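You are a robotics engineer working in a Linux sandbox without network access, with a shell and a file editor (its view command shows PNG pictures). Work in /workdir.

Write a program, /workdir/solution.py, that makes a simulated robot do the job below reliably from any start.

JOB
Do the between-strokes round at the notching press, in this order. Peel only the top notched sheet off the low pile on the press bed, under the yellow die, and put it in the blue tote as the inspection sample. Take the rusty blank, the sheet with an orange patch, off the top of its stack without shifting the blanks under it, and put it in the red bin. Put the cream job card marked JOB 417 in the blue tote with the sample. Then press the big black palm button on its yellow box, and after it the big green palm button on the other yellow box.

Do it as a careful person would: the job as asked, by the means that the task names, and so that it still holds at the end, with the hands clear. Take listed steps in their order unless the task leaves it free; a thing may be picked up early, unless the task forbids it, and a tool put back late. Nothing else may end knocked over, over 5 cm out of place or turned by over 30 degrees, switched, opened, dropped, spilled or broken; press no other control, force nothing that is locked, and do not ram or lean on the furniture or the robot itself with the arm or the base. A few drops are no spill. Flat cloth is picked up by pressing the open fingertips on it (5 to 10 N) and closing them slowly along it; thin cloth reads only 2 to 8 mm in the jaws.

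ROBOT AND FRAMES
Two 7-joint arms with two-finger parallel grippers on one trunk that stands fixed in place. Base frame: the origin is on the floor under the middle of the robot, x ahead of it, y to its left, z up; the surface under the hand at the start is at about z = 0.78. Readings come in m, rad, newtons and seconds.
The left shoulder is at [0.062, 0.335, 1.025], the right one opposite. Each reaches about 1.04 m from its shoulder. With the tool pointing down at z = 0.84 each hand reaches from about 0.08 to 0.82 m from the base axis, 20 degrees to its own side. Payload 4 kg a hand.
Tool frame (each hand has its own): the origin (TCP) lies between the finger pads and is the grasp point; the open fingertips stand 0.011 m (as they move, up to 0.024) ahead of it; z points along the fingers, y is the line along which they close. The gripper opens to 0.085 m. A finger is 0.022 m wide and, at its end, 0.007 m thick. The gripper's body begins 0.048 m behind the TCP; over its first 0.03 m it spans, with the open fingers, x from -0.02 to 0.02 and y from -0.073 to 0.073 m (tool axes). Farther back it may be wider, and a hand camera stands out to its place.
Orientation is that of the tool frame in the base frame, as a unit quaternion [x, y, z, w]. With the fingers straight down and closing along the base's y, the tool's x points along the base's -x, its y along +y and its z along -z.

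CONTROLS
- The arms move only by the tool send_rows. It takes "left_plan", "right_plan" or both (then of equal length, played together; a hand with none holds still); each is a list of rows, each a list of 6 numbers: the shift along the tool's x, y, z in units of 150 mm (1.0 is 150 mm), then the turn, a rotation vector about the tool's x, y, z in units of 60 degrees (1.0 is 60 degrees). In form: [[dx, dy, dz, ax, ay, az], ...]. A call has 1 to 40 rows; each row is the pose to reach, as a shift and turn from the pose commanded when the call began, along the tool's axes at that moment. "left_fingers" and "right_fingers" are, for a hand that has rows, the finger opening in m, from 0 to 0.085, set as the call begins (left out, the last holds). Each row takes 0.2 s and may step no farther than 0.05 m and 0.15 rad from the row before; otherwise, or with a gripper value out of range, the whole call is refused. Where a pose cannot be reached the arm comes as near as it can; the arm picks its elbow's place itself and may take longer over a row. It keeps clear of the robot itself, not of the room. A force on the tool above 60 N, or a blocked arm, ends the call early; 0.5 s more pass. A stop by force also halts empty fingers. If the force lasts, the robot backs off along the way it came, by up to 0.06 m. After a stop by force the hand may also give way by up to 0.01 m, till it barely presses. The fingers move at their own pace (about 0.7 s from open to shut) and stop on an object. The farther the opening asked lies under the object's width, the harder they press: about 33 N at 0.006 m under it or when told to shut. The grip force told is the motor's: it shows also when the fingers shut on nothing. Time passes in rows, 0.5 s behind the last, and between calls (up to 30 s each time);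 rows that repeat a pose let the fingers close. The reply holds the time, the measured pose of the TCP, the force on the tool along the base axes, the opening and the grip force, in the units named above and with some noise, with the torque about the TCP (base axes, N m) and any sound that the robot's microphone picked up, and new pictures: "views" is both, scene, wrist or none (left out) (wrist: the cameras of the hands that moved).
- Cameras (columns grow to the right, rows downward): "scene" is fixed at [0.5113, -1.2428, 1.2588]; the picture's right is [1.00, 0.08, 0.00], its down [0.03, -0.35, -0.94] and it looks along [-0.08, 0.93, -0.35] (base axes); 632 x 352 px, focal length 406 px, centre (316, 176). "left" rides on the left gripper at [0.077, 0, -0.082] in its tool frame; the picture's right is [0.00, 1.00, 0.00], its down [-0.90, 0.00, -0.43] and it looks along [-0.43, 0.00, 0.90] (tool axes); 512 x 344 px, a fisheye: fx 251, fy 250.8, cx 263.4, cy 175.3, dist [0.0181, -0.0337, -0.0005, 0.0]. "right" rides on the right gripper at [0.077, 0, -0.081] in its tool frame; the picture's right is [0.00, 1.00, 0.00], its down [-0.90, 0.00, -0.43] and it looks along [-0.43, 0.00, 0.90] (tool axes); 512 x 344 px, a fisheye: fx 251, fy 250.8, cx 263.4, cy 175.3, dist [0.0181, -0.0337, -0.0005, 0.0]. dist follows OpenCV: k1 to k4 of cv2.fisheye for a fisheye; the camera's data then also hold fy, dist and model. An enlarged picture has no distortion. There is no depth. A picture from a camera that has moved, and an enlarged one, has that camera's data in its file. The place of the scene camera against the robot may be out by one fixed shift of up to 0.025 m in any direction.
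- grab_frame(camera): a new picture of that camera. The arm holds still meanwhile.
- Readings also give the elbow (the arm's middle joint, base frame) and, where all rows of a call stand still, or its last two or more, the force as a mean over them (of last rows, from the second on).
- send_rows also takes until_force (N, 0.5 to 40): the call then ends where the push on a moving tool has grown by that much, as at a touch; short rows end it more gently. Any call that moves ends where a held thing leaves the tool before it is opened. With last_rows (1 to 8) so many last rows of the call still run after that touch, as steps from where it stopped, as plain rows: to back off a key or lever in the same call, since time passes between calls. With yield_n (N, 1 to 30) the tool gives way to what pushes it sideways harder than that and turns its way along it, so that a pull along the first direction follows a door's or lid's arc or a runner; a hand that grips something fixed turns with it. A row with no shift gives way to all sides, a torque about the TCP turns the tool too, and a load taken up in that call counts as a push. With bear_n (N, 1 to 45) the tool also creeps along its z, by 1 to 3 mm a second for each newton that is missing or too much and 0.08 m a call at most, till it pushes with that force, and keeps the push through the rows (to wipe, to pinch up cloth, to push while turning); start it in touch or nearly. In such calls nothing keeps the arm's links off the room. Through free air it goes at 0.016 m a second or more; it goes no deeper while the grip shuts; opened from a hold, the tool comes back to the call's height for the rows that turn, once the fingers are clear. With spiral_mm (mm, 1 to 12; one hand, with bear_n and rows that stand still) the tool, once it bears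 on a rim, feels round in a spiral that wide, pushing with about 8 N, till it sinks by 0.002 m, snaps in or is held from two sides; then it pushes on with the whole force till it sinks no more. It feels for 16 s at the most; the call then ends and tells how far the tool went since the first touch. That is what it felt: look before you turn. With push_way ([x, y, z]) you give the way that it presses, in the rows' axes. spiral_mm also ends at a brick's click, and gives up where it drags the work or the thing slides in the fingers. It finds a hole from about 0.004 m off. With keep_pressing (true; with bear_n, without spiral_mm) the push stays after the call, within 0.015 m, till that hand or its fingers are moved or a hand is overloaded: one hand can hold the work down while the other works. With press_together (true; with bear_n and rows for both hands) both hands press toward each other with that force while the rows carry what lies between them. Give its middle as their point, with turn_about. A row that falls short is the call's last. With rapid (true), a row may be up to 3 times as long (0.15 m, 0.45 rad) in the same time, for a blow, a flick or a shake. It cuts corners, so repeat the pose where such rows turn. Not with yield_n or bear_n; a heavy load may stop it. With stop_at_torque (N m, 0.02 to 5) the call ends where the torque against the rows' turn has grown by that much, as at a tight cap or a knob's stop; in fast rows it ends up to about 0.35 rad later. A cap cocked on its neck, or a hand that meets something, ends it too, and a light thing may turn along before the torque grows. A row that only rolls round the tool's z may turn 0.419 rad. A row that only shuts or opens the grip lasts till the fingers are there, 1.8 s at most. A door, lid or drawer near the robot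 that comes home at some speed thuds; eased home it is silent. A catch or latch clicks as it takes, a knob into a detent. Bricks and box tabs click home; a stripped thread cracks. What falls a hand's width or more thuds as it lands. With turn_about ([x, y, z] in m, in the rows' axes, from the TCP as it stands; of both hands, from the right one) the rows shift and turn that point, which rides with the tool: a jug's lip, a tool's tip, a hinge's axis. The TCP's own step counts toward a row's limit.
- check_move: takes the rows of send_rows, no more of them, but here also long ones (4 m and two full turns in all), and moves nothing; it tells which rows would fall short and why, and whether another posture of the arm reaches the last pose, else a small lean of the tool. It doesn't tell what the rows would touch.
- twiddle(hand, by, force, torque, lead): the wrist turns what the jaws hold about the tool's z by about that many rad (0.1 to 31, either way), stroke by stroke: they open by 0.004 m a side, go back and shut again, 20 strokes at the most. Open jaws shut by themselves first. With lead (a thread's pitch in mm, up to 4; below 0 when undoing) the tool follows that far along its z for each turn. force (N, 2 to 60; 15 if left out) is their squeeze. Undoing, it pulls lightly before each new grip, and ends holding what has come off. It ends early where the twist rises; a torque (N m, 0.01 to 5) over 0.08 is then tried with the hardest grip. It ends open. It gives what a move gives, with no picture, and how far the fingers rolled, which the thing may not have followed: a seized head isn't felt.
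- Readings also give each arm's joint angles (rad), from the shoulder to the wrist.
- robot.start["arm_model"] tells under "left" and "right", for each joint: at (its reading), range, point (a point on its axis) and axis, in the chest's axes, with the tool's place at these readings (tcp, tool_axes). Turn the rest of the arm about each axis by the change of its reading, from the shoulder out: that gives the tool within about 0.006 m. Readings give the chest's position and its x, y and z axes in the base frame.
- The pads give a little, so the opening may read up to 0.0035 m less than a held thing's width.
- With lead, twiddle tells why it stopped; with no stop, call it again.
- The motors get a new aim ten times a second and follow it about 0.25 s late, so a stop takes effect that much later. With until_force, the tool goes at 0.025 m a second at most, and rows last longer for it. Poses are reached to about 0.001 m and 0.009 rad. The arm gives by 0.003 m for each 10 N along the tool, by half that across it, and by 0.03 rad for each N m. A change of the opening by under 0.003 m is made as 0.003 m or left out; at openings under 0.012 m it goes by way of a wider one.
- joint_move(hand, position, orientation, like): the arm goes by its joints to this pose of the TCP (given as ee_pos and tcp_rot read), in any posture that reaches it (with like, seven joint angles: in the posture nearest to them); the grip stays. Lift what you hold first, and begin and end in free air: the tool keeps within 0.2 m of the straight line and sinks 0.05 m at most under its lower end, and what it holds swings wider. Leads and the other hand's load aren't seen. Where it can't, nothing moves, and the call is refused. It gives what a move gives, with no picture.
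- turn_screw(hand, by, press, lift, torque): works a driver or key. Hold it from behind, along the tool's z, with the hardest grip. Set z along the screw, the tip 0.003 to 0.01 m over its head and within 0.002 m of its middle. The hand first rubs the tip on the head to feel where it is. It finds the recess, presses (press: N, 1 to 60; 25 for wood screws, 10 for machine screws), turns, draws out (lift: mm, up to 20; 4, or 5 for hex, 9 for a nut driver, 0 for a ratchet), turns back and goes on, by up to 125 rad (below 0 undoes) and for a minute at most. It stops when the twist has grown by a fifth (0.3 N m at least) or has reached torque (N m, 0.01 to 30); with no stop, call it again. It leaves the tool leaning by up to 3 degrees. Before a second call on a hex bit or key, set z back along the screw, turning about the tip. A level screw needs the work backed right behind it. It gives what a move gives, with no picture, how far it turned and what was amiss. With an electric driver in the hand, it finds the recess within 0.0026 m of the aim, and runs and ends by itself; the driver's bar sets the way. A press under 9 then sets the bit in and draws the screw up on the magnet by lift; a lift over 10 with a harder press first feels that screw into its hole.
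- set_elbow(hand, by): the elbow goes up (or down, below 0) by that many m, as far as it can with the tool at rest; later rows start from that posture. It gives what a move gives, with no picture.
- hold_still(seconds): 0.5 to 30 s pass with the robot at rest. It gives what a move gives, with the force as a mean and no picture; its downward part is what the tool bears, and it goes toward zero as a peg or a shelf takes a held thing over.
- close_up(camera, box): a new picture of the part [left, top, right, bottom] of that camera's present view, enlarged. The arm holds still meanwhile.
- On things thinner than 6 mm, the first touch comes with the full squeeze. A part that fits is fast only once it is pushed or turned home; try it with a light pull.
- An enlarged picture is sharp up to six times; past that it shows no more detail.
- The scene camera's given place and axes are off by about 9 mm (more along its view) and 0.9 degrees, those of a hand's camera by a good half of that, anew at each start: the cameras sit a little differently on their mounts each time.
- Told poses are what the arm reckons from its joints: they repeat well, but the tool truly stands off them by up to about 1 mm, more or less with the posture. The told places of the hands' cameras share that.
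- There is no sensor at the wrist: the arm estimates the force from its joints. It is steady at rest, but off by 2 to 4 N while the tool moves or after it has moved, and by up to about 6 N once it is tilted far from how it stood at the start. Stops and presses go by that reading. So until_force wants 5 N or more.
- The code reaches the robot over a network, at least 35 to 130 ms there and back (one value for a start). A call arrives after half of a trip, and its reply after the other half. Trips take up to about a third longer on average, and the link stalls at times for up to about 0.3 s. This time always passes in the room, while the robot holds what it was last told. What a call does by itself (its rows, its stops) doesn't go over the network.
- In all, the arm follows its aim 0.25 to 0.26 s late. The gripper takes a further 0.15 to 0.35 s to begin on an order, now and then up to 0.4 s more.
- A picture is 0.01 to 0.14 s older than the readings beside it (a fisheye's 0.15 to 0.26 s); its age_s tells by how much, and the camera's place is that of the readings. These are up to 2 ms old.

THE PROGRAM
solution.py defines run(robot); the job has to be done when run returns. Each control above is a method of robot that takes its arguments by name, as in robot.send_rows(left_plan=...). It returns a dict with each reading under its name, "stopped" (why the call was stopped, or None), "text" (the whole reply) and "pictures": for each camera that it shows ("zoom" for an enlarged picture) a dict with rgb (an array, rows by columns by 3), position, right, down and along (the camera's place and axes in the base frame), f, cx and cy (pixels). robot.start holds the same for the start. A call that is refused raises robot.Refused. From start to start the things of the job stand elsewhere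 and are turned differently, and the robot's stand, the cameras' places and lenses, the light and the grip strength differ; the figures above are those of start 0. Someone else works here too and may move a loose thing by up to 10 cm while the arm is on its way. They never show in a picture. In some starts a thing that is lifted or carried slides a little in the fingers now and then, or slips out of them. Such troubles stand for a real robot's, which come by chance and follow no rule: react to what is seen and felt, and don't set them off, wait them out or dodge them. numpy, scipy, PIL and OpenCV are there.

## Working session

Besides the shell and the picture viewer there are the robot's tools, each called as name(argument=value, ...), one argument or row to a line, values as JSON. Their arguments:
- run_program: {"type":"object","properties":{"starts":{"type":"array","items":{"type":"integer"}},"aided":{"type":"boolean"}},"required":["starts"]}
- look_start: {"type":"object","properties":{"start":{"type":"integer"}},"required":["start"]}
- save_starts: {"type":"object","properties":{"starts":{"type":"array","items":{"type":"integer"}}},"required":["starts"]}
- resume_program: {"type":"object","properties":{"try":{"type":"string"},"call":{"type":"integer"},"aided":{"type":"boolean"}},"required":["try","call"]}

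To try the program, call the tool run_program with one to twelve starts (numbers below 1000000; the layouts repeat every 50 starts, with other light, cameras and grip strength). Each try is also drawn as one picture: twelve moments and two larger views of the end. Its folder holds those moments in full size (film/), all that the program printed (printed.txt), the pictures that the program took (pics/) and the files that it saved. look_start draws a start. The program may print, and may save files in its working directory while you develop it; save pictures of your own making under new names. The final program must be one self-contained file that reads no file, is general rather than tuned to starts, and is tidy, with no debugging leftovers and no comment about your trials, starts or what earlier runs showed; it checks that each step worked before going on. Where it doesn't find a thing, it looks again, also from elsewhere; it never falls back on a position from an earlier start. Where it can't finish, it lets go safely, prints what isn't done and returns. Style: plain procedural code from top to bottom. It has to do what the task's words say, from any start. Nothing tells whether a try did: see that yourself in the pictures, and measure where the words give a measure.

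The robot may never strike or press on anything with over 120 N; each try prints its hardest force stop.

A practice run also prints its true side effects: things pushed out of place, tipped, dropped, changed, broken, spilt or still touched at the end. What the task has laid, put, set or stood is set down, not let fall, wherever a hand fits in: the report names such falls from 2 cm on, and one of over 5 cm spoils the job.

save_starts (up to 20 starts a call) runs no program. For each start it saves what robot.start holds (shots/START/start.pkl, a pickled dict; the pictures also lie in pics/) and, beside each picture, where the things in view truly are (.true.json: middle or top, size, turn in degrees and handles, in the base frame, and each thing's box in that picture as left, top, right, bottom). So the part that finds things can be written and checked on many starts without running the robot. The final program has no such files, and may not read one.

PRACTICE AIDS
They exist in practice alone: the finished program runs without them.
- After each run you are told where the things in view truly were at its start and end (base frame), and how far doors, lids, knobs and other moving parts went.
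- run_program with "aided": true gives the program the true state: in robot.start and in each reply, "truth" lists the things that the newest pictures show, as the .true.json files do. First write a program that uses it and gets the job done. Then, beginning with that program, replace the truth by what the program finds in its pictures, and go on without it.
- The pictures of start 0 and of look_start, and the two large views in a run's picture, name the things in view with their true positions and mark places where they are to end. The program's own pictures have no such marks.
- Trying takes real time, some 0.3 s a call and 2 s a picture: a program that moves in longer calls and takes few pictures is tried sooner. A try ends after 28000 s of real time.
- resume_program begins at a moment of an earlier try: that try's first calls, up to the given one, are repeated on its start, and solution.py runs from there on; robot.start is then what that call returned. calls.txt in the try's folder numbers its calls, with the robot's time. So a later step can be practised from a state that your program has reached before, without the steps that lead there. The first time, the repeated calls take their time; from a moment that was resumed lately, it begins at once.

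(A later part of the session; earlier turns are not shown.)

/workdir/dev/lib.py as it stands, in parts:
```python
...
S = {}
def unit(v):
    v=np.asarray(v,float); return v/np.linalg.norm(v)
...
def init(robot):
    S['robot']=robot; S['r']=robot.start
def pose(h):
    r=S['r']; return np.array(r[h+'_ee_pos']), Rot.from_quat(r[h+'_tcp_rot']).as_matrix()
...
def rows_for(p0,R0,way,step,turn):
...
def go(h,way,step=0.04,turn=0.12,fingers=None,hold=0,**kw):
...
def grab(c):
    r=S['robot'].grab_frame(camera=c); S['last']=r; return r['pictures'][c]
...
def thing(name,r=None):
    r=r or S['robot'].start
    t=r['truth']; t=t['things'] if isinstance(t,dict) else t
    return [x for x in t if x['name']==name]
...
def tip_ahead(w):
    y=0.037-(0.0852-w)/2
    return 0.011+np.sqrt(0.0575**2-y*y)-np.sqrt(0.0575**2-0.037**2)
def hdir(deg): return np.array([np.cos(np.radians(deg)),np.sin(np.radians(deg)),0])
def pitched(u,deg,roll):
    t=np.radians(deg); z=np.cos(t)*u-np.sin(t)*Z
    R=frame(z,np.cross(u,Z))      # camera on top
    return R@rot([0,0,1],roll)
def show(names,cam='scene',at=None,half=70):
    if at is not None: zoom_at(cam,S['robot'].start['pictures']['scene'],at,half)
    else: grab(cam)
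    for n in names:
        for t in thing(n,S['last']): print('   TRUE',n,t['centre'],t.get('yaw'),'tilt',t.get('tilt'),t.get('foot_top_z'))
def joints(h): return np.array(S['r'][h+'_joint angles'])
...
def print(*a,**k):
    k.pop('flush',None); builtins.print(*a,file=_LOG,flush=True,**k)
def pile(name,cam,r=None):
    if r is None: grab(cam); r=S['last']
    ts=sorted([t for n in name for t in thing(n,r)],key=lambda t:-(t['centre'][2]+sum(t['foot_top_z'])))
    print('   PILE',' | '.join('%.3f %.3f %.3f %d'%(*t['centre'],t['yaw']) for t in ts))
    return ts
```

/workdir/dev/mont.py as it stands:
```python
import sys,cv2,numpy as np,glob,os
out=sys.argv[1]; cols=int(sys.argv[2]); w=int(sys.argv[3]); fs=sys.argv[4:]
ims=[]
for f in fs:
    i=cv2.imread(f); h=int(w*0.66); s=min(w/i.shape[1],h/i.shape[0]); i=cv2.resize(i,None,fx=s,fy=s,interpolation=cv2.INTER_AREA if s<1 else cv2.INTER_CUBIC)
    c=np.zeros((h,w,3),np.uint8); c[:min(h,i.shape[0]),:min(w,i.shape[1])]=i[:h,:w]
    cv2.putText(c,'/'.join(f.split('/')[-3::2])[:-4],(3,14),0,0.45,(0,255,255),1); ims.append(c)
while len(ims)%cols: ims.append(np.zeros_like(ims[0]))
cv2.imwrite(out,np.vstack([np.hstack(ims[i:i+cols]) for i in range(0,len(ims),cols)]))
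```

run_program(
  starts=[0,1,2],
  aided=true,
)

```text
start 0: the program crashed; ended at 30 s after 19 calls; force stops 0; side effects: none; picture: runs/007_start0/film.png
truly, at the start (base frame, m): notched sheet middle [0.869, -0.153, 0.787], turned -77.0 degrees; dispatch tote middle [0.415, -0.668, 0.84], turned 27.0 degrees; rusty blank middle [0.752, 0.284, 0.88], turned -90.0 degrees; reject bin middle [0.361, -0.059, 0.842], turned 71.0 degrees; job card middle [0.35, -0.267, 0.811], turned -90.0 degrees; black palm button middle [0.585, 0.03, 0.849], slid to -0.0 (shut 0.0, open 0.006); green palm button middle [0.585, -0.35, 0.849], slid to -0.0 (shut 0.0, open 0.006); counter reset button middle [0.565, 0.205, 0.852], slid to -0.0 (shut 0.0, open 0.005); mode selector middle [0.58, 0.3, 0.854], turned to 0.0 degrees (shut 0.0, open 60.0); sanding block middle [0.35, -0.267, 0.795], turned -90.0 degrees; stop button middle [0.57, 0.365, 0.852], slid to -0.0 (shut 0.0, open 0.005); steel blank middle [0.752, 0.284, 0.879], turned -91.0 degrees; steel blank middle [0.752, 0.284, 0.878], turned -91.0 degrees; steel blank middle [0.751, 0.285, 0.875], turned -92.0 degrees; steel blank middle [0.752, 0.285, 0.876], turned -91.0 degrees; start button middle [0.57, 0.415, 0.852], slid to -0.0 (shut 0.0, open 0.005)
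truly, at the end (base frame, m): notched sheet middle [0.832, -0.162, 0.787], turned -77.0 degrees; dispatch tote middle [0.415, -0.668, 0.84], turned 27.0 degrees; rusty blank middle [0.752, 0.284, 0.88], turned -90.0 degrees; reject bin middle [0.361, -0.059, 0.842], turned 71.0 degrees; job card middle [0.35, -0.267, 0.811], turned -90.0 degrees; black palm button middle [0.585, 0.03, 0.849], slid to -0.0 (shut 0.0, open 0.006); green palm button middle [0.585, -0.35, 0.849], slid to -0.0 (shut 0.0, open 0.006); counter reset button middle [0.565, 0.205, 0.852], slid to -0.0 (shut 0.0, open 0.005); sanding block middle [0.35, -0.267, 0.795], turned -90.0 degrees; mode selector middle [0.58, 0.3, 0.854], turned to 0.0 degrees (shut 0.0, open 60.0); notched sheet middle [0.864, -0.147, 0.785], turned -81.0 degrees; notched sheet middle [0.865, -0.15, 0.786], turned -79.0 degrees; stop button middle [0.57, 0.365, 0.852], slid to -0.0 (shut 0.0, open 0.005); shank nut middle [0.989, -0.199, 1.039], turned to 0.0 degrees (shut 0.0, open 360.0); steel blank middle [0.752, 0.284, 0.879], turned -91.0 degrees; steel blank middle [0.752, 0.284, 0.879], turned -91.0 degrees
truly, parts that move: black palm button slides from 0 (shut) to 6 (open) mm: -0 at the start, -0 to -0 on the way, -0 at the end; green palm button slides from 0 (shut) to 6 (open) mm: -0 at the start, -0 to -0 on the way, -0 at the end; counter reset button slides from 0 (shut) to 5 (open) mm: -0 at the start, -0 to -0 on the way, -0 at the end; mode selector turns from 0 (shut) to 60 (open) degrees: 0 at the start, 0 to 0 on the way, 0 at the end; stop button slides from 0 (shut) to 5 (open) mm: -0 at the start, -0 to -0 on the way, -0 at the end; start button slides from 0 (shut) to 5 (open) mm: -0 at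 the start, -0 to -0 on the way, -0 at the end; shank nut turns from 0 (shut) to 360 (open) degrees: 0 at the start, 0 to 0 on the way, 0 at the end; stripper plate slides from 0 (shut) to 14 (open) mm: -0 at the start, -0 to -0 on the way, -0 at the end
Traceback (most recent call last):
  File "solution.py", line 95, in run
    go(h,[(p,rot([0,0,1],-90)@DOWN),(c-0.2*u+0.25*Z,R)]); print(joints(h))
    ~~^^^^^^^^^^^^^^^^^^^^^^^^^^^^^^^^^^^^^^^^^^^^^^^^^^
  File "solution.py", line 36, in go
    S['r']=r=S['robot'].send_rows(**a); poses=poses[n:]
             ~~~~~~~~~~~~~~~~~~~~^^^^^
Refused: row 1 steps farther than a row can; nothing moved

start 1: the program crashed; ended at 28 s after 19 calls; force stops 0; side effects: none; picture: runs/007_start1/film.png
truly, at the start (base frame, m): notched sheet middle [0.819, -0.153, 0.787], turned -77.0 degrees; dispatch tote middle [0.33, -0.59, 0.84], turned 8.0 degrees; rusty blank middle [0.702, 0.284, 0.88], turned -90.0 degrees; reject bin middle [0.316, 0.354, 0.842], turned 137.0 degrees; job card middle [0.338, -0.09, 0.811], turned -90.0 degrees; black palm button middle [0.535, 0.03, 0.849], slid to -0.0 (shut 0.0, open 0.006); green palm button middle [0.535, -0.35, 0.849], slid to -0.0 (shut 0.0, open 0.006); counter reset button middle [0.515, 0.205, 0.852], slid to -0.0 (shut 0.0, open 0.005); sanding block middle [0.338, -0.09, 0.795], turned -90.0 degrees; mode selector middle [0.53, 0.3, 0.854], turned to 0.0 degrees (shut 0.0, open 60.0); stop button middle [0.52, 0.365, 0.852], slid to -0.0 (shut 0.0, open 0.005)
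truly, at the end (base frame, m): notched sheet middle [0.78, -0.161, 0.787], turned -77.0 degrees; dispatch tote middle [0.33, -0.59, 0.84], turned 8.0 degrees; rusty blank middle [0.702, 0.284, 0.88], turned -90.0 degrees; reject bin middle [0.316, 0.354, 0.842], turned 137.0 degrees; job card middle [0.338, -0.09, 0.811], turned -90.0 degrees; black palm button middle [0.535, 0.03, 0.849], slid to -0.0 (shut 0.0, open 0.006); green palm button middle [0.535, -0.35, 0.849], slid to -0.0 (shut 0.0, open 0.006); sanding block middle [0.338, -0.09, 0.795], turned -90.0 degrees; counter reset button middle [0.515, 0.205, 0.852], slid to -0.0 (shut 0.0, open 0.005); notched sheet middle [0.811, -0.146, 0.783], turned -82.0 degrees; notched sheet middle [0.814, -0.147, 0.785], turned -81.0 degrees; notched sheet middle [0.811, -0.144, 0.782], turned -84.0 degrees; notched sheet middle [0.816, -0.15, 0.786], turned -79.0 degrees; shank nut middle [0.939, -0.199, 1.039], turned to 0.0 degrees (shut 0.0, open 360.0); mode selector middle [0.53, 0.3, 0.854], turned to 0.0 degrees (shut 0.0, open 60.0); stop button middle [0.52, 0.365, 0.852], slid to -0.0 (shut 0.0, open 0.005)
truly, parts that move: black palm button slides from 0 (shut) to 6 (open) mm: -0 at the start, -0 to -0 on the way, -0 at the end; green palm button slides from 0 (shut) to 6 (open) mm: -0 at the start, -0 to -0 on the way, -0 at the end; counter reset button slides from 0 (shut) to 5 (open) mm: -0 at the start, -0 to -0 on the way, -0 at the end; mode selector turns from 0 (shut) to 60 (open) degrees: 0 at the start, 0 to 0 on the way, 0 at the end; stop button slides from 0 (shut) to 5 (open) mm: -0 at the start, -0 to -0 on the way, -0 at the end; shank nut turns from 0 (shut) to 360 (open) degrees: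 0 at the start, 0 to 0 on the way, 0 at the end; stripper plate slides from 0 (shut) to 14 (open) mm: -0 at the start, -0 to -0 on the way, -0 at the end
Traceback (most recent call last):
  File "solution.py", line 95, in run
    go(h,[(p,rot([0,0,1],-90)@DOWN),(c-0.2*u+0.25*Z,R)]); print(joints(h))
    ~~^^^^^^^^^^^^^^^^^^^^^^^^^^^^^^^^^^^^^^^^^^^^^^^^^^
  File "solution.py", line 36, in go
    S['r']=r=S['robot'].send_rows(**a); poses=poses[n:]
             ~~~~~~~~~~~~~~~~~~~~^^^^^
Refused: row 1 steps farther than a row can; nothing moved

start 2: the program crashed; ended at 30 s after 19 calls; force stops 0; side effects: none; picture: runs/007_start2/film.png
truly, at the start (base frame, m): notched sheet middle [0.819, -0.203, 0.787], turned -77.0 degrees; dispatch tote middle [0.374, -0.329, 0.84], turned 85.0 degrees; rusty blank middle [0.702, 0.234, 0.88], turned -90.0 degrees; reject bin middle [0.333, 0.248, 0.842], turned 3.0 degrees; job card middle [0.3, -0.071, 0.811], turned -90.0 degrees; black palm button middle [0.535, -0.02, 0.849], slid to -0.0 (shut 0.0, open 0.006); green palm button middle [0.535, -0.4, 0.849], slid to -0.0 (shut 0.0, open 0.006); counter reset button middle [0.515, 0.155, 0.852], slid to -0.0 (shut 0.0, open 0.005); mode selector middle [0.53, 0.25, 0.854], turned to 0.0 degrees (shut 0.0, open 60.0); stop button middle [0.52, 0.315, 0.852], slid to -0.0 (shut 0.0, open 0.005); sanding block middle [0.3, -0.071, 0.795], turned -90.0 degrees
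truly, at the end (base frame, m): notched sheet middle [0.776, -0.213, 0.787], turned -78.0 degrees; dispatch tote middle [0.374, -0.329, 0.84], turned 85.0 degrees; rusty blank middle [0.702, 0.234, 0.88], turned -90.0 degrees; reject bin middle [0.333, 0.248, 0.842], turned 3.0 degrees; job card middle [0.3, -0.071, 0.811], turned -90.0 degrees; black palm button middle [0.535, -0.02, 0.849], slid to -0.0 (shut 0.0, open 0.006); green palm button middle [0.535, -0.4, 0.849], slid to -0.0 (shut 0.0, open 0.006); counter reset button middle [0.515, 0.155, 0.852], slid to -0.0 (shut 0.0, open 0.005); notched sheet middle [0.812, -0.199, 0.784], turned -80.0 degrees; sanding block middle [0.3, -0.071, 0.795], turned -90.0 degrees; notched sheet middle [0.811, -0.196, 0.783], turned -82.0 degrees; notched sheet middle [0.813, -0.197, 0.785], turned -81.0 degrees; notched sheet middle [0.815, -0.201, 0.786], turned -79.0 degrees; notched sheet middle [0.81, -0.194, 0.782], turned -84.0 degrees; mode selector middle [0.53, 0.25, 0.854], turned to 0.0 degrees (shut 0.0, open 60.0); shank nut middle [0.939, -0.249, 1.039], turned to 0.0 degrees (shut 0.0, open 360.0)
truly, parts that move: black palm button slides from 0 (shut) to 6 (open) mm: -0 at the start, -0 to -0 on the way, -0 at the end; green palm button slides from 0 (shut) to 6 (open) mm: -0 at the start, -0 to -0 on the way, -0 at the end; counter reset button slides from 0 (shut) to 5 (open) mm: -0 at the start, -0 to -0 on the way, -0 at the end; mode selector turns from 0 (shut) to 60 (open) degrees: 0 at the start, 0 to 0 on the way, 0 at the end; stop button slides from 0 (shut) to 5 (open) mm: -0 at the start, -0 to -0 on the way, -0 at the end; shank nut turns from 0 (shut) to 360 (open) degrees: 0 at the start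, 0 to 0 on the way, 0 at the end; stripper plate slides from 0 (shut) to 14 (open) mm: -0 at the start, -0 to -0 on the way, -0 at the end
Traceback (most recent call last):
  File "solution.py", line 95, in run
    go(h,[(p,rot([0,0,1],-90)@DOWN),(c-0.2*u+0.25*Z,R)]); print(joints(h))
    ~~^^^^^^^^^^^^^^^^^^^^^^^^^^^^^^^^^^^^^^^^^^^^^^^^^^
  File "solution.py", line 36, in go
    S['r']=r=S['robot'].send_rows(**a); poses=poses[n:]
             ~~~~~~~~~~~~~~~~~~~~^^^^^
Refused: row 1 steps farther than a row can; nothing moved
```

```bash
cd /workdir; cat > dev/kin.py <<'E'
def arm_fk(h,Q):
    m=S['robot'].start['arm_model'][h]; Q=np.atleast_2d(Q); n=len(Q)
    R=np.tile(np.eye(3),(n,1,1)); t=np.zeros((n,3))+np.array(S['robot'].start['chest position'])
    pts=[];axs=[]
    for i in range(7):
        a=unit(m['axis'][i]); c=np.array(m['point'][i])
        pts.append(R@c+t); axs.append(R@a)
        K=np.cross(np.eye(3),a); d=(Q[:,i]-m['at'][i])[:,None,None]
        J=np.eye(3)+np.sin(d)*K+(1-np.cos(d))*(K@K)
        t=t+np.einsum('nij,nj->ni',R,c-J@c); R=R@J
    T=np.array(m['tool_axes']).T
    return R@np.array(m['tcp'])+t,R@T,np.stack(pts,1),np.stack(axs,1)
def arm_ik(h,Q,p,R,its=40):
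    lo,hi=np.array(S['robot'].start['arm_model'][h]['range']).T; Q=np.array(Q,float)
    for _ in range(its):
        tp,tR,pts,axs=arm_fk(h,Q)
        e=np.hstack([p-tp,0.3*Rot.from_matrix(R@tR.transpose(0,2,1)).as_rotvec()])
        J=np.concatenate([np.cross(axs,tp[:,None]-pts),0.3*axs],2).transpose(0,2,1)
        dq=np.einsum('nij,ni->nj',J,np.linalg.solve(J@J.transpose(0,2,1)+1e-3*np.eye(6),e[...,None])[...,0])
        dq*=np.minimum(1,0.5/(np.abs(dq).max(1,keepdims=True)+1e-9))
        Q=np.clip(Q+dq,lo,hi)
    return Q,np.linalg.norm(e,axis=1)<0.002
def posture_cost(h,Q):
    lo,hi=np.array(S['robot'].start['arm_model'][h]['range']).T
    room=np.minimum(Q-lo,hi-Q); room[:,3]*=2
    _,_,pts,_=arm_fk(h,Q); side=1 if h=='left' else -1
    c=(np.clip(0.6-room,0,None)**2).sum(1)*10
    c+=np.clip(0.4-np.abs(Q[:,5]),0,None)*2
    c+=np.clip(1.30-pts[:,3,2],0,None)*10+np.clip(0.2-side*pts[:,3,1],0,None)*5+np.clip(-0.05-pts[:,3,0],0,None)*10
    return c
def postures(h,poses,n=60):
    lo,hi=np.array(S['robot'].start['arm_model'][h]['range']).T; q0=joints(h)
    rng=np.random.default_rng(0)
    Q=np.vstack([q0,np.clip(q0+rng.normal(0,0.8,(n//2,7)),lo,hi),rng.uniform(lo,hi,(n,7))])
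    Q,ok=arm_ik(h,Q,*poses[0]); Q=Q[ok]
    if not len(Q): return []
    cost=posture_cost(h,Q); W=Q; ok=np.ones(len(Q),bool)
    for p,R in rows_for(*poses[0],poses[1:],0.06,0.25):
        W,o=arm_ik(h,W,p,R,6); ok&=o; cost=np.maximum(cost,posture_cost(h,W))
    cost=cost+0.12*np.linalg.norm(Q-q0,axis=1)
    return [(cost[i],Q[i]) for i in np.argsort(cost) if ok[i]]
def swing(h,poses,cands=None):
    p,R=poses[0]
    for c,q in (cands or postures(h,poses))[:8]:
        try:
            S['r']=r=S['robot'].joint_move(hand=h,position=[float(x) for x in p],orientation=[float(x) for x in Rot.from_matrix(R).as_quat()],like=[float(x) for x in q])
            print('swing',h,'t=%.1f'%r['clock'],'cost %.2f'%c,q.round(2),joints(h),'err %.1f'%(1000*np.linalg.norm(pose(h)[0]-p)),'w',r[h+'_width'],r['stopped'])
            return r
        except S['robot'].Refused as e: print('refused',q.round(2),e)
    raise RuntimeError('no posture')
def goto(h,way,**kw):
    r=go(h,way,**kw); p,R=way[-1]
    if not r['stopped'] and np.linalg.norm(pose(h)[0]-p)>0.0015: r=go(h,[way[-1]],hold=1)
    return r
E
cat > dev/e5.py <<'E'
def drag(h,c,u,dist,N,th=55,w=0.085,at_u=0.0):
    R=pitched(u,th,0)
    def at(tip): return tip-R@np.array([-0.011,0,tip_ahead(w)])
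    s=c+at_u*u
    go(h,[(at(s+0.04*Z-0.03*u),R),(at(s+0.008*Z),R)],step=0.03,hold=2,fingers=w)
    go(h,[(at(s-0.008*Z),R)],step=0.002,until_force=5); print('tip',pose(h)[0]+R@np.array([-0.011,0,tip_ahead(w)]))
    p,_=pose(h)
    go(h,[(p,R)],hold=3,bear_n=N,push_way=list(R.T@-Z))
    p,_=pose(h)
    go(h,[(p-dist*u,R)],step=0.004,bear_n=N,hold=2,push_way=list(R.T@-Z))
    p,_=pose(h)
    go(h,[(p+0.02*Z,R),(p+0.07*Z-0.02*u,R)],step=0.02,hold=1)
def on_pad(edge,R,w,d):
    up=R[:,1]*np.sign(R[2,1]); return edge+R[:,2]*(d-tip_ahead(w))+up*w/2
def scoop(h,c,u,L,th0,th1,d,w,roll,name):
    e=c-u*L/2; far=c+u*L/2
    def edge(phi): return far+L*(-np.cos(np.radians(phi))*u+np.sin(np.radians(phi))*Z)
    R=pitched(u,th0,roll); R1=pitched(u,th1,roll)
    p=on_pad(e,R,w,d)
    go(h,[(p-0.012*u-0.06*R[:,2],R)],fingers=w); print(joints(h))
    goto(h,[(p-0.012*u-0.003*Z,R),(p-0.003*Z,R)],step=0.01,hold=1)
    show([name],cam=h)
    ph=th1-np.degrees(np.arcsin(w/2/L))
    way=[]
    for k in range(1,9):
        Rk=pitched(u,th0+(th1-th0)*k/8,roll); way.append((on_pad(edge(ph*k/8),Rk,w,d),Rk))
    go(h,way,step=0.01,hold=1); show([name],cam=h)
    go(h,[way[-1]],fingers=0,hold=4); show([name],cam=h)
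    p,_=pose(h)
    go(h,[(p+0.03*Z,R1),(p+0.08*Z-0.05*u,R1),(p+0.22*Z-0.15*u,R1)],step=0.03,hold=1); show([name],cam=h)
    ts=thing(name,S['last']); p,R=pose(h)
    t=min(ts,key=lambda t:np.linalg.norm(t['centre']-p)); loc=R.T@(t['centre']-p); print('in hand',loc,'depth',tip_ahead(0)-(loc[2]-L/2))
    return loc[2]+L/2,loc[0]
def run(robot):
    init(robot)
    h='right'; name='notched sheet'
    t=thing(name)[0]; c=np.array(t['centre']); u=hdir(t['yaw']+90); L=0.12
    R=pitched(u,55,0)
    swing(h,[(c-0.2*u+0.25*Z,R),(c,R),(c-0.1*u+0.05*Z,R),(c-0.1*u,pitched(u,45,90))])
    drag(h,c,u,0.048,6)
    t=pile([name],h)[0]; c=np.array(t['centre']); u=hdir(t['yaw']+90)
    reach,side=scoop(h,c,u,L,55,42,0.027,0.08,90,name)
    tt=thing('dispatch tote')[0]; tc=np.array(tt['centre']); tc[2]=0.784
    best=[]
    for s in (90,-90):
        for roll in (90,-90):
            u=hdir(tt['yaw']+s); far=tc+0.075*u
            def at(th,up,back=0): R=pitched(u,th,roll); return far+up*Z-back*u-R@np.array([side,0,reach]),R
            poses=[at(80,0.19,0.04),at(80,0.02,0.04),at(55,0.01),at(55,0)]
            cs=postures(h,poses)
            print(s,roll,cs[0][0] if cs else None)
            if cs: best.append((cs[0][0],poses,cs,u))
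    _,poses,cs,u=min(best,key=lambda b:b[0])
    swing(h,poses,cs); show([name],cam=h)
    go(h,poses[1:3],step=0.02,hold=1)
    go(h,[(poses[3][0]-0.01*Z,poses[3][1])],step=0.002,until_force=5); show([name],cam=h)
    go(h,[pose(h)],fingers=0.03,hold=3); show([name],cam=h)
    p,R=pose(h)
    go(h,[(p-0.06*R[:,2],R),(p-0.06*R[:,2]+0.15*Z,R)],step=0.02); show([name],cam=h)
    h='left'; name='rusty blank'
    t=thing(name)[0]; c=np.array(t['centre']); u=hdir(t['yaw']+90); L=0.12
    R=pitched(u,55,0)
    swing(h,[(c-0.2*u+0.2*Z,R),(c,R),(c-0.1*u+0.05*Z,R),(c-0.1*u,pitched(u,45,90))])
    pile([name,'steel blank'],h)
    drag(h,c,u,0.042,6)
    t=pile([name,'steel blank'],h)[0]; c=np.array(t['centre']); u=hdir(t['yaw']+90)
    reach,side=scoop(h,c,u,L,42,42,0.027,0.05,90,name)
    pile([name,'steel blank'],h)
E
cat dev/lib.py dev/kin.py dev/e5.py > solution.py
cat > dev/lg.sh <<'E'
#!/bin/bash
cut -c1-${2:-200} $1/log.txt | sed 's/stopped in row/row/; s/the force on the tool.*/force/; s/ stop None//'
E
chmod +x dev/lg.sh
```

```text
(no output)
```

run_program(
  starts=[1],
  aided=true,
)

```text
start 1: the program crashed; ended at 36 s after 17 calls; force stops 0; side effects: none; picture: runs/008_start1/film.png
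truly, at the start (base frame, m): notched sheet middle [0.819, -0.153, 0.787], turned -77.0 degrees; dispatch tote middle [0.33, -0.59, 0.84], turned 8.0 degrees; rusty blank middle [0.702, 0.284, 0.88], turned -90.0 degrees; reject bin middle [0.316, 0.354, 0.842], turned 137.0 degrees; job card middle [0.338, -0.09, 0.811], turned -90.0 degrees; black palm button middle [0.535, 0.03, 0.849], slid to -0.0 (shut 0.0, open 0.006); green palm button middle [0.535, -0.35, 0.849], slid to -0.0 (shut 0.0, open 0.006); counter reset button middle [0.515, 0.205, 0.852], slid to -0.0 (shut 0.0, open 0.005); sanding block middle [0.338, -0.09, 0.795], turned -90.0 degrees; mode selector middle [0.53, 0.3, 0.854], turned to 0.0 degrees (shut 0.0, open 60.0); stop button middle [0.52, 0.365, 0.852], slid to -0.0 (shut 0.0, open 0.005)
truly, at the end (base frame, m): notched sheet middle [0.794, -0.16, 0.787], turned -77.0 degrees; dispatch tote middle [0.33, -0.59, 0.84], turned 8.0 degrees; rusty blank middle [0.702, 0.284, 0.88], turned -90.0 degrees; reject bin middle [0.316, 0.354, 0.842], turned 137.0 degrees; job card middle [0.338, -0.09, 0.811], turned -90.0 degrees; black palm button middle [0.535, 0.03, 0.849], slid to -0.0 (shut 0.0, open 0.006); green palm button middle [0.535, -0.35, 0.849], slid to -0.0 (shut 0.0, open 0.006); shank nut middle [0.939, -0.199, 1.039], turned to 0.0 degrees (shut 0.0, open 360.0); notched sheet middle [0.816, -0.151, 0.786], turned -79.0 degrees; notched sheet middle [0.814, -0.147, 0.785], turned -81.0 degrees; counter reset button middle [0.515, 0.205, 0.852], slid to -0.0 (shut 0.0, open 0.005); steel blank middle [0.967, -0.156, 0.915], turned -90.0 degrees; stripper plate middle [0.982, -0.155, 0.932], slid to -0.0 (shut 0.0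, open 0.014); short clamp nut middle [0.969, -0.332, 0.936], turned to 0.0 degrees (shut 0.0, open 360.0); sanding block middle [0.338, -0.09, 0.795], turned -90.0 degrees; press ram middle [1.026, -0.165, 1.125], slid to 0.0 (shut -0.018, open 0.018)
truly, parts that move: black palm button slides from 0 (shut) to 6 (open) mm: -0 at the start, -0 to -0 on the way, -0 at the end; green palm button slides from 0 (shut) to 6 (open) mm: -0 at the start, -0 to -0 on the way, -0 at the end; counter reset button slides from 0 (shut) to 5 (open) mm: -0 at the start, -0 to -0 on the way, -0 at the end; mode selector turns from 0 (shut) to 60 (open) degrees: 0 at the start, 0 to 0 on the way, 0 at the end; stop button slides from 0 (shut) to 5 (open) mm: -0 at the start, -0 to -0 on the way, -0 at the end; shank nut turns from 0 (shut) to 360 (open) degrees: 0 at the start, 0 to 0 on the way, 0 at the end; stripper plate slides from 0 (shut) to 14 (open) mm: -0 at the start, -0 to -0 on the way, -0 at the end; short clamp nut turns from 0 (shut) to 360 (open) degrees: 0 at the start, 0 to 0 on the way, 0 at the end
Traceback (most recent call last):
  File "solution.py", line 191, in run
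    _,poses,cs,u=min(best,key=lambda b:b[0])
                 ~~~^^^^^^^^^^^^^^^^^^^^^^^^
ValueError: min() iterable argument is empty
```

```bash
cd /workdir; dev/lg.sh runs/008_start1 | awk '/TRUE/{if(n++>0)next} !/TRUE/{n=0} {print}'; python3 dev/mont.py /tmp/a.png 3 480 $(ls runs/008_start1/pics/*.png | tail -n +4)
```

```text
swing right t=9.5 cost 1.19 [-0.32  0.38 -0.76  1.72  0.59  0.58 -0.49] [-0.312  0.382 -0.745  1.716  0.585  0.585 -0.49 ] err 0.2 w 0.0851 None
go right t=12.7 [ 0.8224 -0.152   0.811 ] err 1.1mm F [0.7 0.9 0.1] w 0.0851 0.0
go right t=15.2 [ 0.8217 -0.1514  0.8024] err 8.1mm F [ 0.2  1.2 -0.1] w 0.0851 0.3 stop row 9 (right hand): force
tip [ 0.8191 -0.152   0.787 ]
go right t=16.5 [ 0.8227 -0.151   0.8019] err 1.2mm F [-1.6  0.5  6.7] w 0.0856 0.4
go right t=19.9 [ 0.7771 -0.1619  0.8017] err 1.2mm F [1.1 2.9 5.4] w 0.0851 0.9
go right t=21.7 [ 0.7557 -0.1668  0.8656] err 6.4mm F [ 0.1  0.7 -1.2] w 0.0851 0.0
   PILE 0.777 -0.164 0.787 -77 | 0.816 -0.151 0.786 -79 | 0.814 -0.147 0.785 -81 | 0.812 -0.149 0.784 -80 | 0.811 -0.146 0.783 -82 | 0.809 -0.148 0.783 -81 | 0.811 -0.144 0.782 -84 | 0.807 -0.147 0.78
go right t=25.1 [ 0.7138 -0.1799  0.8476] err 1.4mm F [-0.2  1.  -0.9] w 0.0803 0.1
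[ 0.204  0.74  -0.03   1.674  0.14   0.115 -1.693]
go right t=27.7 [ 0.7579 -0.167   0.7949] err 1.5mm F [0.9 0.3 0. ] w 0.08 0.2
go right t=28.6 [ 0.7579 -0.1681  0.7967] err 1.2mm F [0.7 1.4 0.2] w 0.0803 0.1
   TRUE notched sheet [0.777, -0.164, 0.787] -77.0 tilt 0 [0.786, 0.787]
go right t=31.1 [ 0.764  -0.1671  0.8535] err 0.4mm F [-0.1  2.4 -1.4] w 0.0803 0.1
   TRUE notched sheet [0.794, -0.16, 0.787] -77.0 tilt 0 [0.786, 0.787]
go right t=32.7 [ 0.7632 -0.1668  0.8525] err 1.0mm F [-0.5  2.7 -0.9] w 0.0 15.9
   TRUE notched sheet [0.794, -0.16, 0.787] -77.0 tilt 0 [0.786, 0.787]
go right t=35.8 [ 0.6184 -0.2021  1.0742] err 2.7mm F [-0.7  1.9 -1.1] w 0.0 15.9
   TRUE notched sheet [0.794, -0.16, 0.787] -77.0 tilt 0 [0.786, 0.787]
in hand [-0.0017  0.0918  0.3266] depth -0.24238842955757128
90 90 None
90 -90 None
-90 90 None
-90 -90 None
```

View /tmp/a.png

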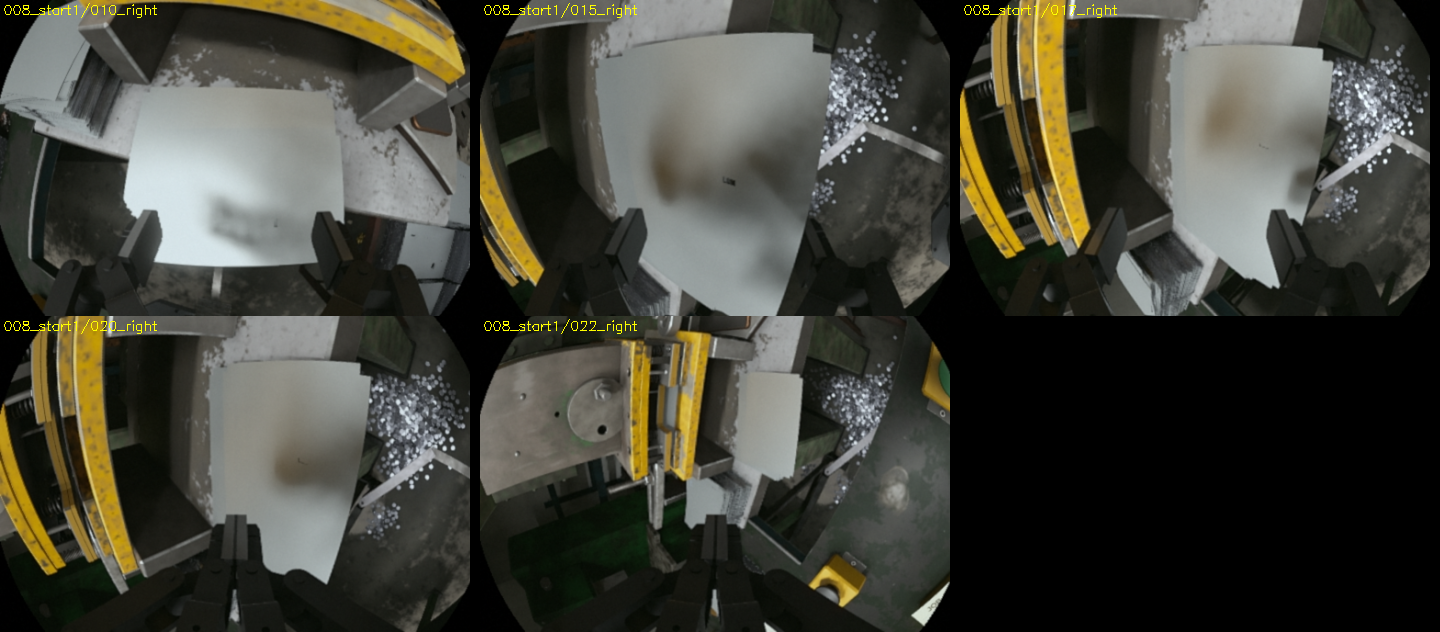

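```bash
cd /workdir; python3 - <<'E'
s=open('dev/e5.py').read()
s=s[:s.index('def run(robot)')]
open('dev/steps.py','w').write(s)
E
cat > dev/e6.py <<'E'
def run(robot):
    init(robot)
    for h,name,names,D in [('right','notched sheet',['notched sheet'],0.044),('left','rusty blank',['rusty blank','steel blank'],0.04)]:
        t=thing(name)[0]; c0=np.array(t['centre']); c=c0.copy(); u=hdir(t['yaw']+90); L=0.12
        R=pitched(u,55,0)
        swing(h,[(c-0.2*u+0.2*Z,R),(c,R),(c-0.1*u+0.05*Z,R),(c-0.1*u,pitched(u,45,90))])
        pile(names,h)
        for th in (50,46,42,38,34):
            need=D-(c0-c)@u
            if need>0.004:
                go(h,[(c-0.06*u+0.08*Z,pitched(u,55,0))])
                drag(h,c,u,need+0.003,7)
                t=pile(names,h)[0]; c=np.array(t['centre'])
            e=c-u*L/2; far=c+u*L/2; w=0.05; d=0.022
            def edge(phi): return far+L*(-np.cos(np.radians(phi))*u+np.sin(np.radians(phi))*Z)
            R=pitched(u,th,90); p=on_pad(e,R,w,d)
            go(h,[(p-0.008*u-0.05*R[:,2]+0.01*Z,R)],fingers=w)
            goto(h,[(p-0.008*u-0.003*Z,R),(p-0.003*Z,R)],step=0.01,hold=1)
            way=[(on_pad(edge(k*2),R,w,d),R) for k in range(1,8)]
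            go(h,way,hold=1); grab(h); t=min(thing(name,S['last']),key=lambda t:-t['centre'][2]); print('RESULT',name,th,'tilt',t['tilt'],'centre shift %.1f'%(1000*(t['centre']-c)@u),robot.start['right_grip_force'])
            go(h,way[::-1]+[(p-0.004*Z,R),(p-0.008*u-0.004*Z,R),(p-0.008*u-0.05*R[:,2]+0.01*Z,R)],step=0.01,hold=1)
            t=pile(names,h)[0]; c=np.array(t['centre'])
        go(h,[(c-0.25*u+0.25*Z+[0,-0.15 if h=='right' else 0,0],R)])
E
cat dev/lib.py dev/kin.py dev/steps.py dev/e6.py > solution.py
```

```text
(no output)
```

run_program(
  starts=[1,3],
  aided=true,
)

```text
start 1: the program ran to its end; ended at 269 s after 136 calls; force stops 0; side effects: none; picture: runs/009_start1/film.png
truly, at the start (base frame, m): notched sheet middle [0.819, -0.153, 0.787], turned -77.0 degrees; dispatch tote middle [0.33, -0.59, 0.84], turned 8.0 degrees; rusty blank middle [0.702, 0.284, 0.88], turned -90.0 degrees; reject bin middle [0.316, 0.354, 0.842], turned 137.0 degrees; job card middle [0.338, -0.09, 0.811], turned -90.0 degrees; black palm button middle [0.535, 0.03, 0.849], slid to -0.0 (shut 0.0, open 0.006); green palm button middle [0.535, -0.35, 0.849], slid to -0.0 (shut 0.0, open 0.006); counter reset button middle [0.515, 0.205, 0.852], slid to -0.0 (shut 0.0, open 0.005); sanding block middle [0.338, -0.09, 0.795], turned -90.0 degrees; mode selector middle [0.53, 0.3, 0.854], turned to 0.0 degrees (shut 0.0, open 60.0); stop button middle [0.52, 0.365, 0.852], slid to -0.0 (shut 0.0, open 0.005)
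truly, at the end (base frame, m): notched sheet middle [0.795, -0.157, 0.787], turned -77.0 degrees; dispatch tote middle [0.33, -0.59, 0.84], turned 8.0 degrees; rusty blank middle [0.684, 0.283, 0.88], turned -89.0 degrees; reject bin middle [0.316, 0.354, 0.842], turned 137.0 degrees; job card middle [0.338, -0.09, 0.811], turned -90.0 degrees; black palm button middle [0.535, 0.03, 0.849], slid to -0.0 (shut 0.0, open 0.006); green palm button middle [0.535, -0.35, 0.849], slid to -0.0 (shut 0.0, open 0.006); mode selector middle [0.53, 0.3, 0.854], turned to 0.0 degrees (shut 0.0, open 60.0); counter reset button middle [0.515, 0.205, 0.852], slid to -0.0 (shut 0.0, open 0.005); start button middle [0.52, 0.415, 0.852], slid to -0.0 (shut 0.0, open 0.005); emergency stop knob middle [0.535, 0.48, 0.869], slid to 0.0 (shut 0.0, open 0.008); steel blank middle [0.7, 0.283, 0.879], turned -91.0 degrees; strapped blank bundle middle [0.703, 0.286, 0.859], turned -92.0 degrees; strapped blank bundle middle [0.703, 0.286, 0.828], turned -92.0 degrees; notched sheet middle [0.813, -0.151, 0.786], turned -79.0 degrees; shank nut middle [0.939, -0.199, 1.039], turned to 0.0 degrees (shut 0.0, open 360.0)
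truly, parts that move: black palm button slides from 0 (shut) to 6 (open) mm: -0 at the start, -0 to -0 on the way, -0 at the end; green palm button slides from 0 (shut) to 6 (open) mm: -0 at the start, -0 to -0 on the way, -0 at the end; counter reset button slides from 0 (shut) to 5 (open) mm: -0 at the start, -0 to -0 on the way, -0 at the end; mode selector turns from 0 (shut) to 60 (open) degrees: 0 at the start, 0 to 0 on the way, 0 at the end; stop button slides from 0 (shut) to 5 (open) mm: -0 at the start, -0 to -0 on the way, -0 at the end; shank nut turns from 0 (shut) to 360 (open) degrees: 0 at the start, 0 to 0 on the way, 0 at the end; stripper plate slides from 0 (shut) to 14 (open) mm: -0 at the start, -0 to -0 on the way, -0 at the end; start button slides from 0 (shut) to 5 (open) mm: -0 at the start, -0 to -0 on the way, -0 at the end

start 3: the program ran to its end; ended at 269 s after 137 calls; force stops 0; side effects: none; picture: runs/009_start3/film.png
truly, at the start (base frame, m): notched sheet middle [0.819, -0.203, 0.787], turned -77.0 degrees; dispatch tote middle [0.391, -0.385, 0.84], turned -90.0 degrees; rusty blank middle [0.702, 0.234, 0.88], turned -90.0 degrees; reject bin middle [0.374, 0.365, 0.842], turned 176.0 degrees; job card middle [0.3, -0.029, 0.811], turned -90.0 degrees; black palm button middle [0.535, -0.02, 0.849], slid to -0.0 (shut 0.0, open 0.006); green palm button middle [0.535, -0.4, 0.849], slid to -0.0 (shut 0.0, open 0.006); counter reset button middle [0.515, 0.155, 0.852], slid to -0.0 (shut 0.0, open 0.005); mode selector middle [0.53, 0.25, 0.854], turned to 0.0 degrees (shut 0.0, open 60.0); stop button middle [0.52, 0.315, 0.852], slid to -0.0 (shut 0.0, open 0.005); sanding block middle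 [0.3, -0.029, 0.795], turned -90.0 degrees; start button middle [0.52, 0.365, 0.852], slid to -0.0 (shut 0.0, open 0.005)
truly, at the end (base frame, m): notched sheet middle [0.795, -0.208, 0.787], turned -79.0 degrees; dispatch tote middle [0.391, -0.385, 0.84], turned -90.0 degrees; rusty blank middle [0.678, 0.231, 0.88], turned -90.0 degrees; reject bin middle [0.374, 0.365, 0.842], turned 176.0 degrees; job card middle [0.3, -0.029, 0.811], turned -90.0 degrees; black palm button middle [0.535, -0.02, 0.849], slid to -0.0 (shut 0.0, open 0.006); green palm button middle [0.535, -0.4, 0.849], slid to -0.0 (shut 0.0, open 0.006); mode selector middle [0.53, 0.25, 0.854], turned to 0.6 degrees (shut 0.0, open 60.0); counter reset button middle [0.515, 0.155, 0.852], slid to -0.0 (shut 0.0, open 0.005); stop button middle [0.52, 0.315, 0.852], slid to -0.0 (shut 0.0, open 0.005); start button middle [0.52, 0.365, 0.852], slid to -0.0 (shut 0.0, open 0.005); emergency stop knob middle [0.535, 0.43, 0.869], slid to 0.0 (shut 0.0, open 0.008); steel blank middle [0.7, 0.233, 0.879], turned -91.0 degrees; steel blank middle [0.7, 0.233, 0.878], turned -91.0 degrees; steel blank middle [0.701, 0.235, 0.876], turned -91.0 degrees; steel blank middle [0.701, 0.235, 0.875], turned -91.0 degrees
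truly, parts that move: black palm button slides from 0 (shut) to 6 (open) mm: -0 at the start, -0 to -0 on the way, -0 at the end; green palm button slides from 0 (shut) to 6 (open) mm: -0 at the start, -0 to -0 on the way, -0 at the end; counter reset button slides from 0 (shut) to 5 (open) mm: -0 at the start, -0 to -0 on the way, -0 at the end; mode selector turns from 0 (shut) to 60 (open) degrees: 0 at the start, 0 to 1.3 on the way, 0.6 at the end; stop button slides from 0 (shut) to 5 (open) mm: -0 at the start, -0 to -0 on the way, -0 at the end; start button slides from 0 (shut) to 5 (open) mm: -0 at the start, -0 to -0 on the way, -0 at the end; shank nut turns from 0 (shut) to 360 (open) degrees: 0 at the start, 0 to 0 on the way, 0 at the end; stripper plate slides from 0 (shut) to 14 (open) mm: -0 at the start, -0 to -0 on the way, -0 at the end
```

```bash
cd /workdir; for d in runs/009*; do dev/lg.sh $d 130| grep -E 'RESULT|PILE|swing|refus'; done
```

```text
swing right t=9.7 cost 1.22 [-0.21  0.42 -0.6   1.81  0.66  0.43 -0.58] [-0.187  0.412 -0.569  1.817  0.639  0.421 -0.559] err 0.6
   PILE 0.819 -0.153 0.787 -77 | 0.817 -0.150 0.786 -79 | 0.815 -0.147 0.785 -81 | 0.813 -0.149 0.784 -80 | 0.812 -0.146 0.783 -82
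   PILE 0.777 -0.163 0.787 -76 | 0.815 -0.150 0.786 -79 | 0.814 -0.147 0.785 -81 | 0.812 -0.149 0.784 -80 | 0.811 -0.146 0.783 -82
RESULT notched sheet 50 tilt 0 centre shift 12.6 0.1
   PILE 0.789 -0.159 0.787 -77 | 0.816 -0.150 0.786 -79 | 0.814 -0.147 0.785 -81 | 0.812 -0.149 0.784 -80 | 0.809 -0.148 0.783 -81
   PILE 0.777 -0.163 0.787 -77 | 0.815 -0.150 0.786 -79 | 0.813 -0.147 0.785 -81 | 0.811 -0.149 0.784 -80 | 0.811 -0.146 0.783 -82
RESULT notched sheet 46 tilt 0 centre shift 13.6 0.1
   PILE 0.790 -0.159 0.787 -77 | 0.815 -0.150 0.786 -79 | 0.813 -0.147 0.785 -81 | 0.811 -0.149 0.784 -80 | 0.809 -0.148 0.783 -81
   PILE 0.776 -0.162 0.787 -77 | 0.814 -0.151 0.786 -79 | 0.813 -0.148 0.785 -81 | 0.811 -0.149 0.784 -80 | 0.810 -0.146 0.783 -82
RESULT notched sheet 42 tilt 0 centre shift 14.3 0.1
   PILE 0.790 -0.159 0.787 -77 | 0.814 -0.151 0.786 -79 | 0.813 -0.148 0.785 -81 | 0.811 -0.149 0.784 -80 | 0.809 -0.148 0.783 -81
   PILE 0.777 -0.163 0.787 -77 | 0.813 -0.151 0.786 -79 | 0.812 -0.148 0.785 -81 | 0.810 -0.150 0.784 -80 | 0.810 -0.147 0.783 -82
RESULT notched sheet 38 tilt 0 centre shift 17.7 0.1
   PILE 0.794 -0.158 0.787 -76 | 0.814 -0.151 0.786 -79 | 0.812 -0.148 0.785 -81 | 0.810 -0.150 0.784 -80 | 0.808 -0.148 0.783 -81
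   PILE 0.777 -0.162 0.787 -76 | 0.813 -0.151 0.786 -79 | 0.811 -0.148 0.785 -81 | 0.810 -0.150 0.784 -80 | 0.809 -0.147 0.783 -82
RESULT notched sheet 34 tilt 0 centre shift 18.7 0.1
   PILE 0.795 -0.157 0.787 -77 | 0.813 -0.151 0.786 -79 | 0.811 -0.148 0.785 -81 | 0.810 -0.150 0.784 -80 | 0.808 -0.149 0.783 -81
swing left t=143.5 cost 0.69 [-0.82 -0.07 -0.91  1.97  0.01  0.6  -0.11] [-0.7   -0.063 -0.803  1.976  0.035  0.604 -0.138] err 0.
   PILE 0.702 0.284 0.880 -90 | 0.702 0.284 0.879 -91 | 0.702 0.285 0.876 -91 | 0.701 0.285 0.875 -92
   PILE 0.664 0.284 0.880 -90 | 0.701 0.284 0.879 -91 | 0.863 0.089 0.840 -90
RESULT rusty blank 50 tilt 0 centre shift 15.0 0.1
   PILE 0.679 0.284 0.880 -90 | 0.701 0.284 0.879 -91
   PILE 0.662 0.283 0.880 -90 | 0.701 0.284 0.879 -91 | 0.701 0.285 0.876 -91
RESULT rusty blank 46 tilt 0 centre shift 16.0 0.1
   PILE 0.678 0.283 0.880 -90 | 0.701 0.284 0.879 -91
   PILE 0.663 0.283 0.880 -89 | 0.701 0.284 0.879 -91 | 0.863 0.089 0.840 -90
RESULT rusty blank 42 tilt 0 centre shift 16.0 0.1
   PILE 0.679 0.283 0.880 -90 | 0.701 0.283 0.879 -91
   PILE 0.662 0.283 0.880 -89 | 0.700 0.283 0.879 -91 | 0.701 0.284 0.877 -91 | 0.701 0.285 0.876 -91
RESULT rusty blank 38 tilt 0 centre shift 18.0 0.1
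   PILE 0.680 0.284 0.880 -90 | 0.700 0.283 0.879 -91
   PILE 0.664 0.283 0.880 -90 | 0.700 0.283 0.879 -91 | 0.701 0.284 0.877 -90 | 0.701 0.285 0.876 -91
RESULT rusty blank 34 tilt 10 centre shift 15.0 0.1
   PILE 0.684 0.283 0.880 -89 | 0.700 0.283 0.879 -91
swing right t=6.2 cost 0.97 [ 0.63  0.38  0.7   1.88 -0.83  0.48  0.84] [ 0.593  0.375  0.66   1.871 -0.799  0.478  0.82 ] err 0.6
   PILE 0.819 -0.203 0.787 -77 | 0.817 -0.200 0.786 -78 | 0.815 -0.197 0.785 -81 | 0.813 -0.199 0.784 -80 | 0.812 -0.196 0.783 -82
   PILE 0.775 -0.212 0.787 -78 | 0.816 -0.200 0.786 -79 | 0.814 -0.197 0.785 -81 | 0.811 -0.196 0.783 -82 | 0.811 -0.194 0.782 -84
RESULT notched sheet 50 tilt 0 centre shift 14.3 0.0
   PILE 0.789 -0.209 0.787 -77 | 0.816 -0.200 0.786 -79 | 0.814 -0.197 0.785 -81 | 0.811 -0.196 0.783 -82
   PILE 0.775 -0.212 0.787 -77 | 0.815 -0.200 0.786 -79 | 0.813 -0.197 0.785 -81 | 0.811 -0.196 0.783 -82 | 0.810 -0.194 0.782 -84
RESULT notched sheet 46 tilt 0 centre shift 14.5 0.0
   PILE 0.790 -0.208 0.787 -77 | 0.815 -0.200 0.786 -79 | 0.814 -0.197 0.785 -81 | 0.811 -0.196 0.783 -82
   PILE 0.775 -0.211 0.787 -78 | 0.815 -0.200 0.786 -79 | 0.813 -0.197 0.785 -81 | 0.811 -0.196 0.783 -82 | 0.810 -0.194 0.782 -84
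RESULT notched sheet 42 tilt 0 centre shift 17.5 0.0
   PILE 0.792 -0.207 0.787 -77 | 0.815 -0.200 0.786 -79 | 0.813 -0.197 0.785 -81 | 0.811 -0.196 0.783 -82
   PILE 0.775 -0.211 0.787 -77 | 0.815 -0.200 0.786 -79 | 0.813 -0.197 0.785 -81 | 0.811 -0.196 0.783 -82 | 0.810 -0.194 0.782 -84
RESULT notched sheet 38 tilt 0 centre shift 17.5 0.0
   PILE 0.792 -0.207 0.787 -78 | 0.815 -0.200 0.786 -79 | 0.813 -0.197 0.785 -81 | 0.811 -0.196 0.783 -82
   PILE 0.776 -0.211 0.787 -81 | 0.814 -0.200 0.786 -79 | 0.812 -0.197 0.785 -81 | 0.810 -0.196 0.783 -82 | 0.810 -0.194 0.782 -84
RESULT notched sheet 34 tilt 9 centre shift 18.2 0.0
   PILE 0.795 -0.208 0.787 -79 | 0.814 -0.200 0.786 -79 | 0.813 -0.197 0.785 -81 | 0.810 -0.196 0.783 -82
swing left t=141.9 cost 0.43 [-0.72 -0.01 -1.03  1.94  0.29  0.64 -0.5 ] [-0.588 -0.014 -0.902  1.939  0.281  0.644 -0.49 ] err 0.
   PILE 0.702 0.234 0.880 -90 | 0.702 0.234 0.879 -91 | 0.702 0.234 0.879 -91 | 0.702 0.236 0.876 -91 | 0.701 0.235 0.875 -92 | 0.
   PILE 0.662 0.234 0.880 -90 | 0.701 0.234 0.879 -91 | 0.701 0.234 0.879 -91 | 0.701 0.236 0.876 -91 | 0.701 0.235 0.875 -92 | 0.
RESULT rusty blank 50 tilt 0 centre shift 15.0 0.0
   PILE 0.677 0.234 0.880 -90 | 0.701 0.234 0.879 -91 | 0.701 0.234 0.879 -91 | 0.701 0.236 0.876 -91 | 0.701 0.235 0.875 -92 | 0.
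   PILE 0.661 0.234 0.880 -90 | 0.701 0.234 0.879 -91 | 0.700 0.234 0.879 -91 | 0.701 0.235 0.876 -91 | 0.700 0.235 0.875 -92 | 0.
RESULT rusty blank 46 tilt 0 centre shift 15.0 0.0
   PILE 0.676 0.233 0.880 -90 | 0.701 0.234 0.879 -91 | 0.700 0.234 0.879 -91 | 0.701 0.235 0.876 -91 | 0.700 0.235 0.875 -92 | 0.
   PILE 0.661 0.233 0.880 -91 | 0.700 0.233 0.879 -91 | 0.700 0.233 0.879 -91 | 0.701 0.235 0.876 -91 | 0.700 0.235 0.875 -92 | 0.
RESULT rusty blank 42 tilt 0 centre shift 16.0 0.0
   PILE 0.677 0.232 0.880 -90 | 0.700 0.233 0.879 -91 | 0.700 0.233 0.879 -91 | 0.701 0.235 0.876 -91 | 0.700 0.235 0.875 -92 | 0.
   PILE 0.661 0.232 0.880 -90 | 0.700 0.233 0.879 -91 | 0.700 0.233 0.879 -91 | 0.701 0.235 0.876 -91 | 0.700 0.235 0.875 -92 | 0.
RESULT rusty blank 38 tilt 0 centre shift 17.0 0.0
   PILE 0.678 0.232 0.880 -90 | 0.700 0.233 0.879 -91 | 0.700 0.233 0.879 -91 | 0.701 0.235 0.876 -91 | 0.700 0.235 0.875 -92 | 0.
   PILE 0.661 0.232 0.880 -91 | 0.700 0.233 0.879 -91 | 0.699 0.233 0.879 -91 | 0.701 0.234 0.877 -91 | 0.701 0.235 0.876 -91 | 0.
RESULT rusty blank 34 tilt 10 centre shift 13.0 0.0
   PILE 0.678 0.231 0.880 -90 | 0.700 0.233 0.879 -91 | 0.700 0.233 0.879 -91 | 0.701 0.235 0.876 -91 | 0.700 0.235 0.875 -92 | 0.
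```

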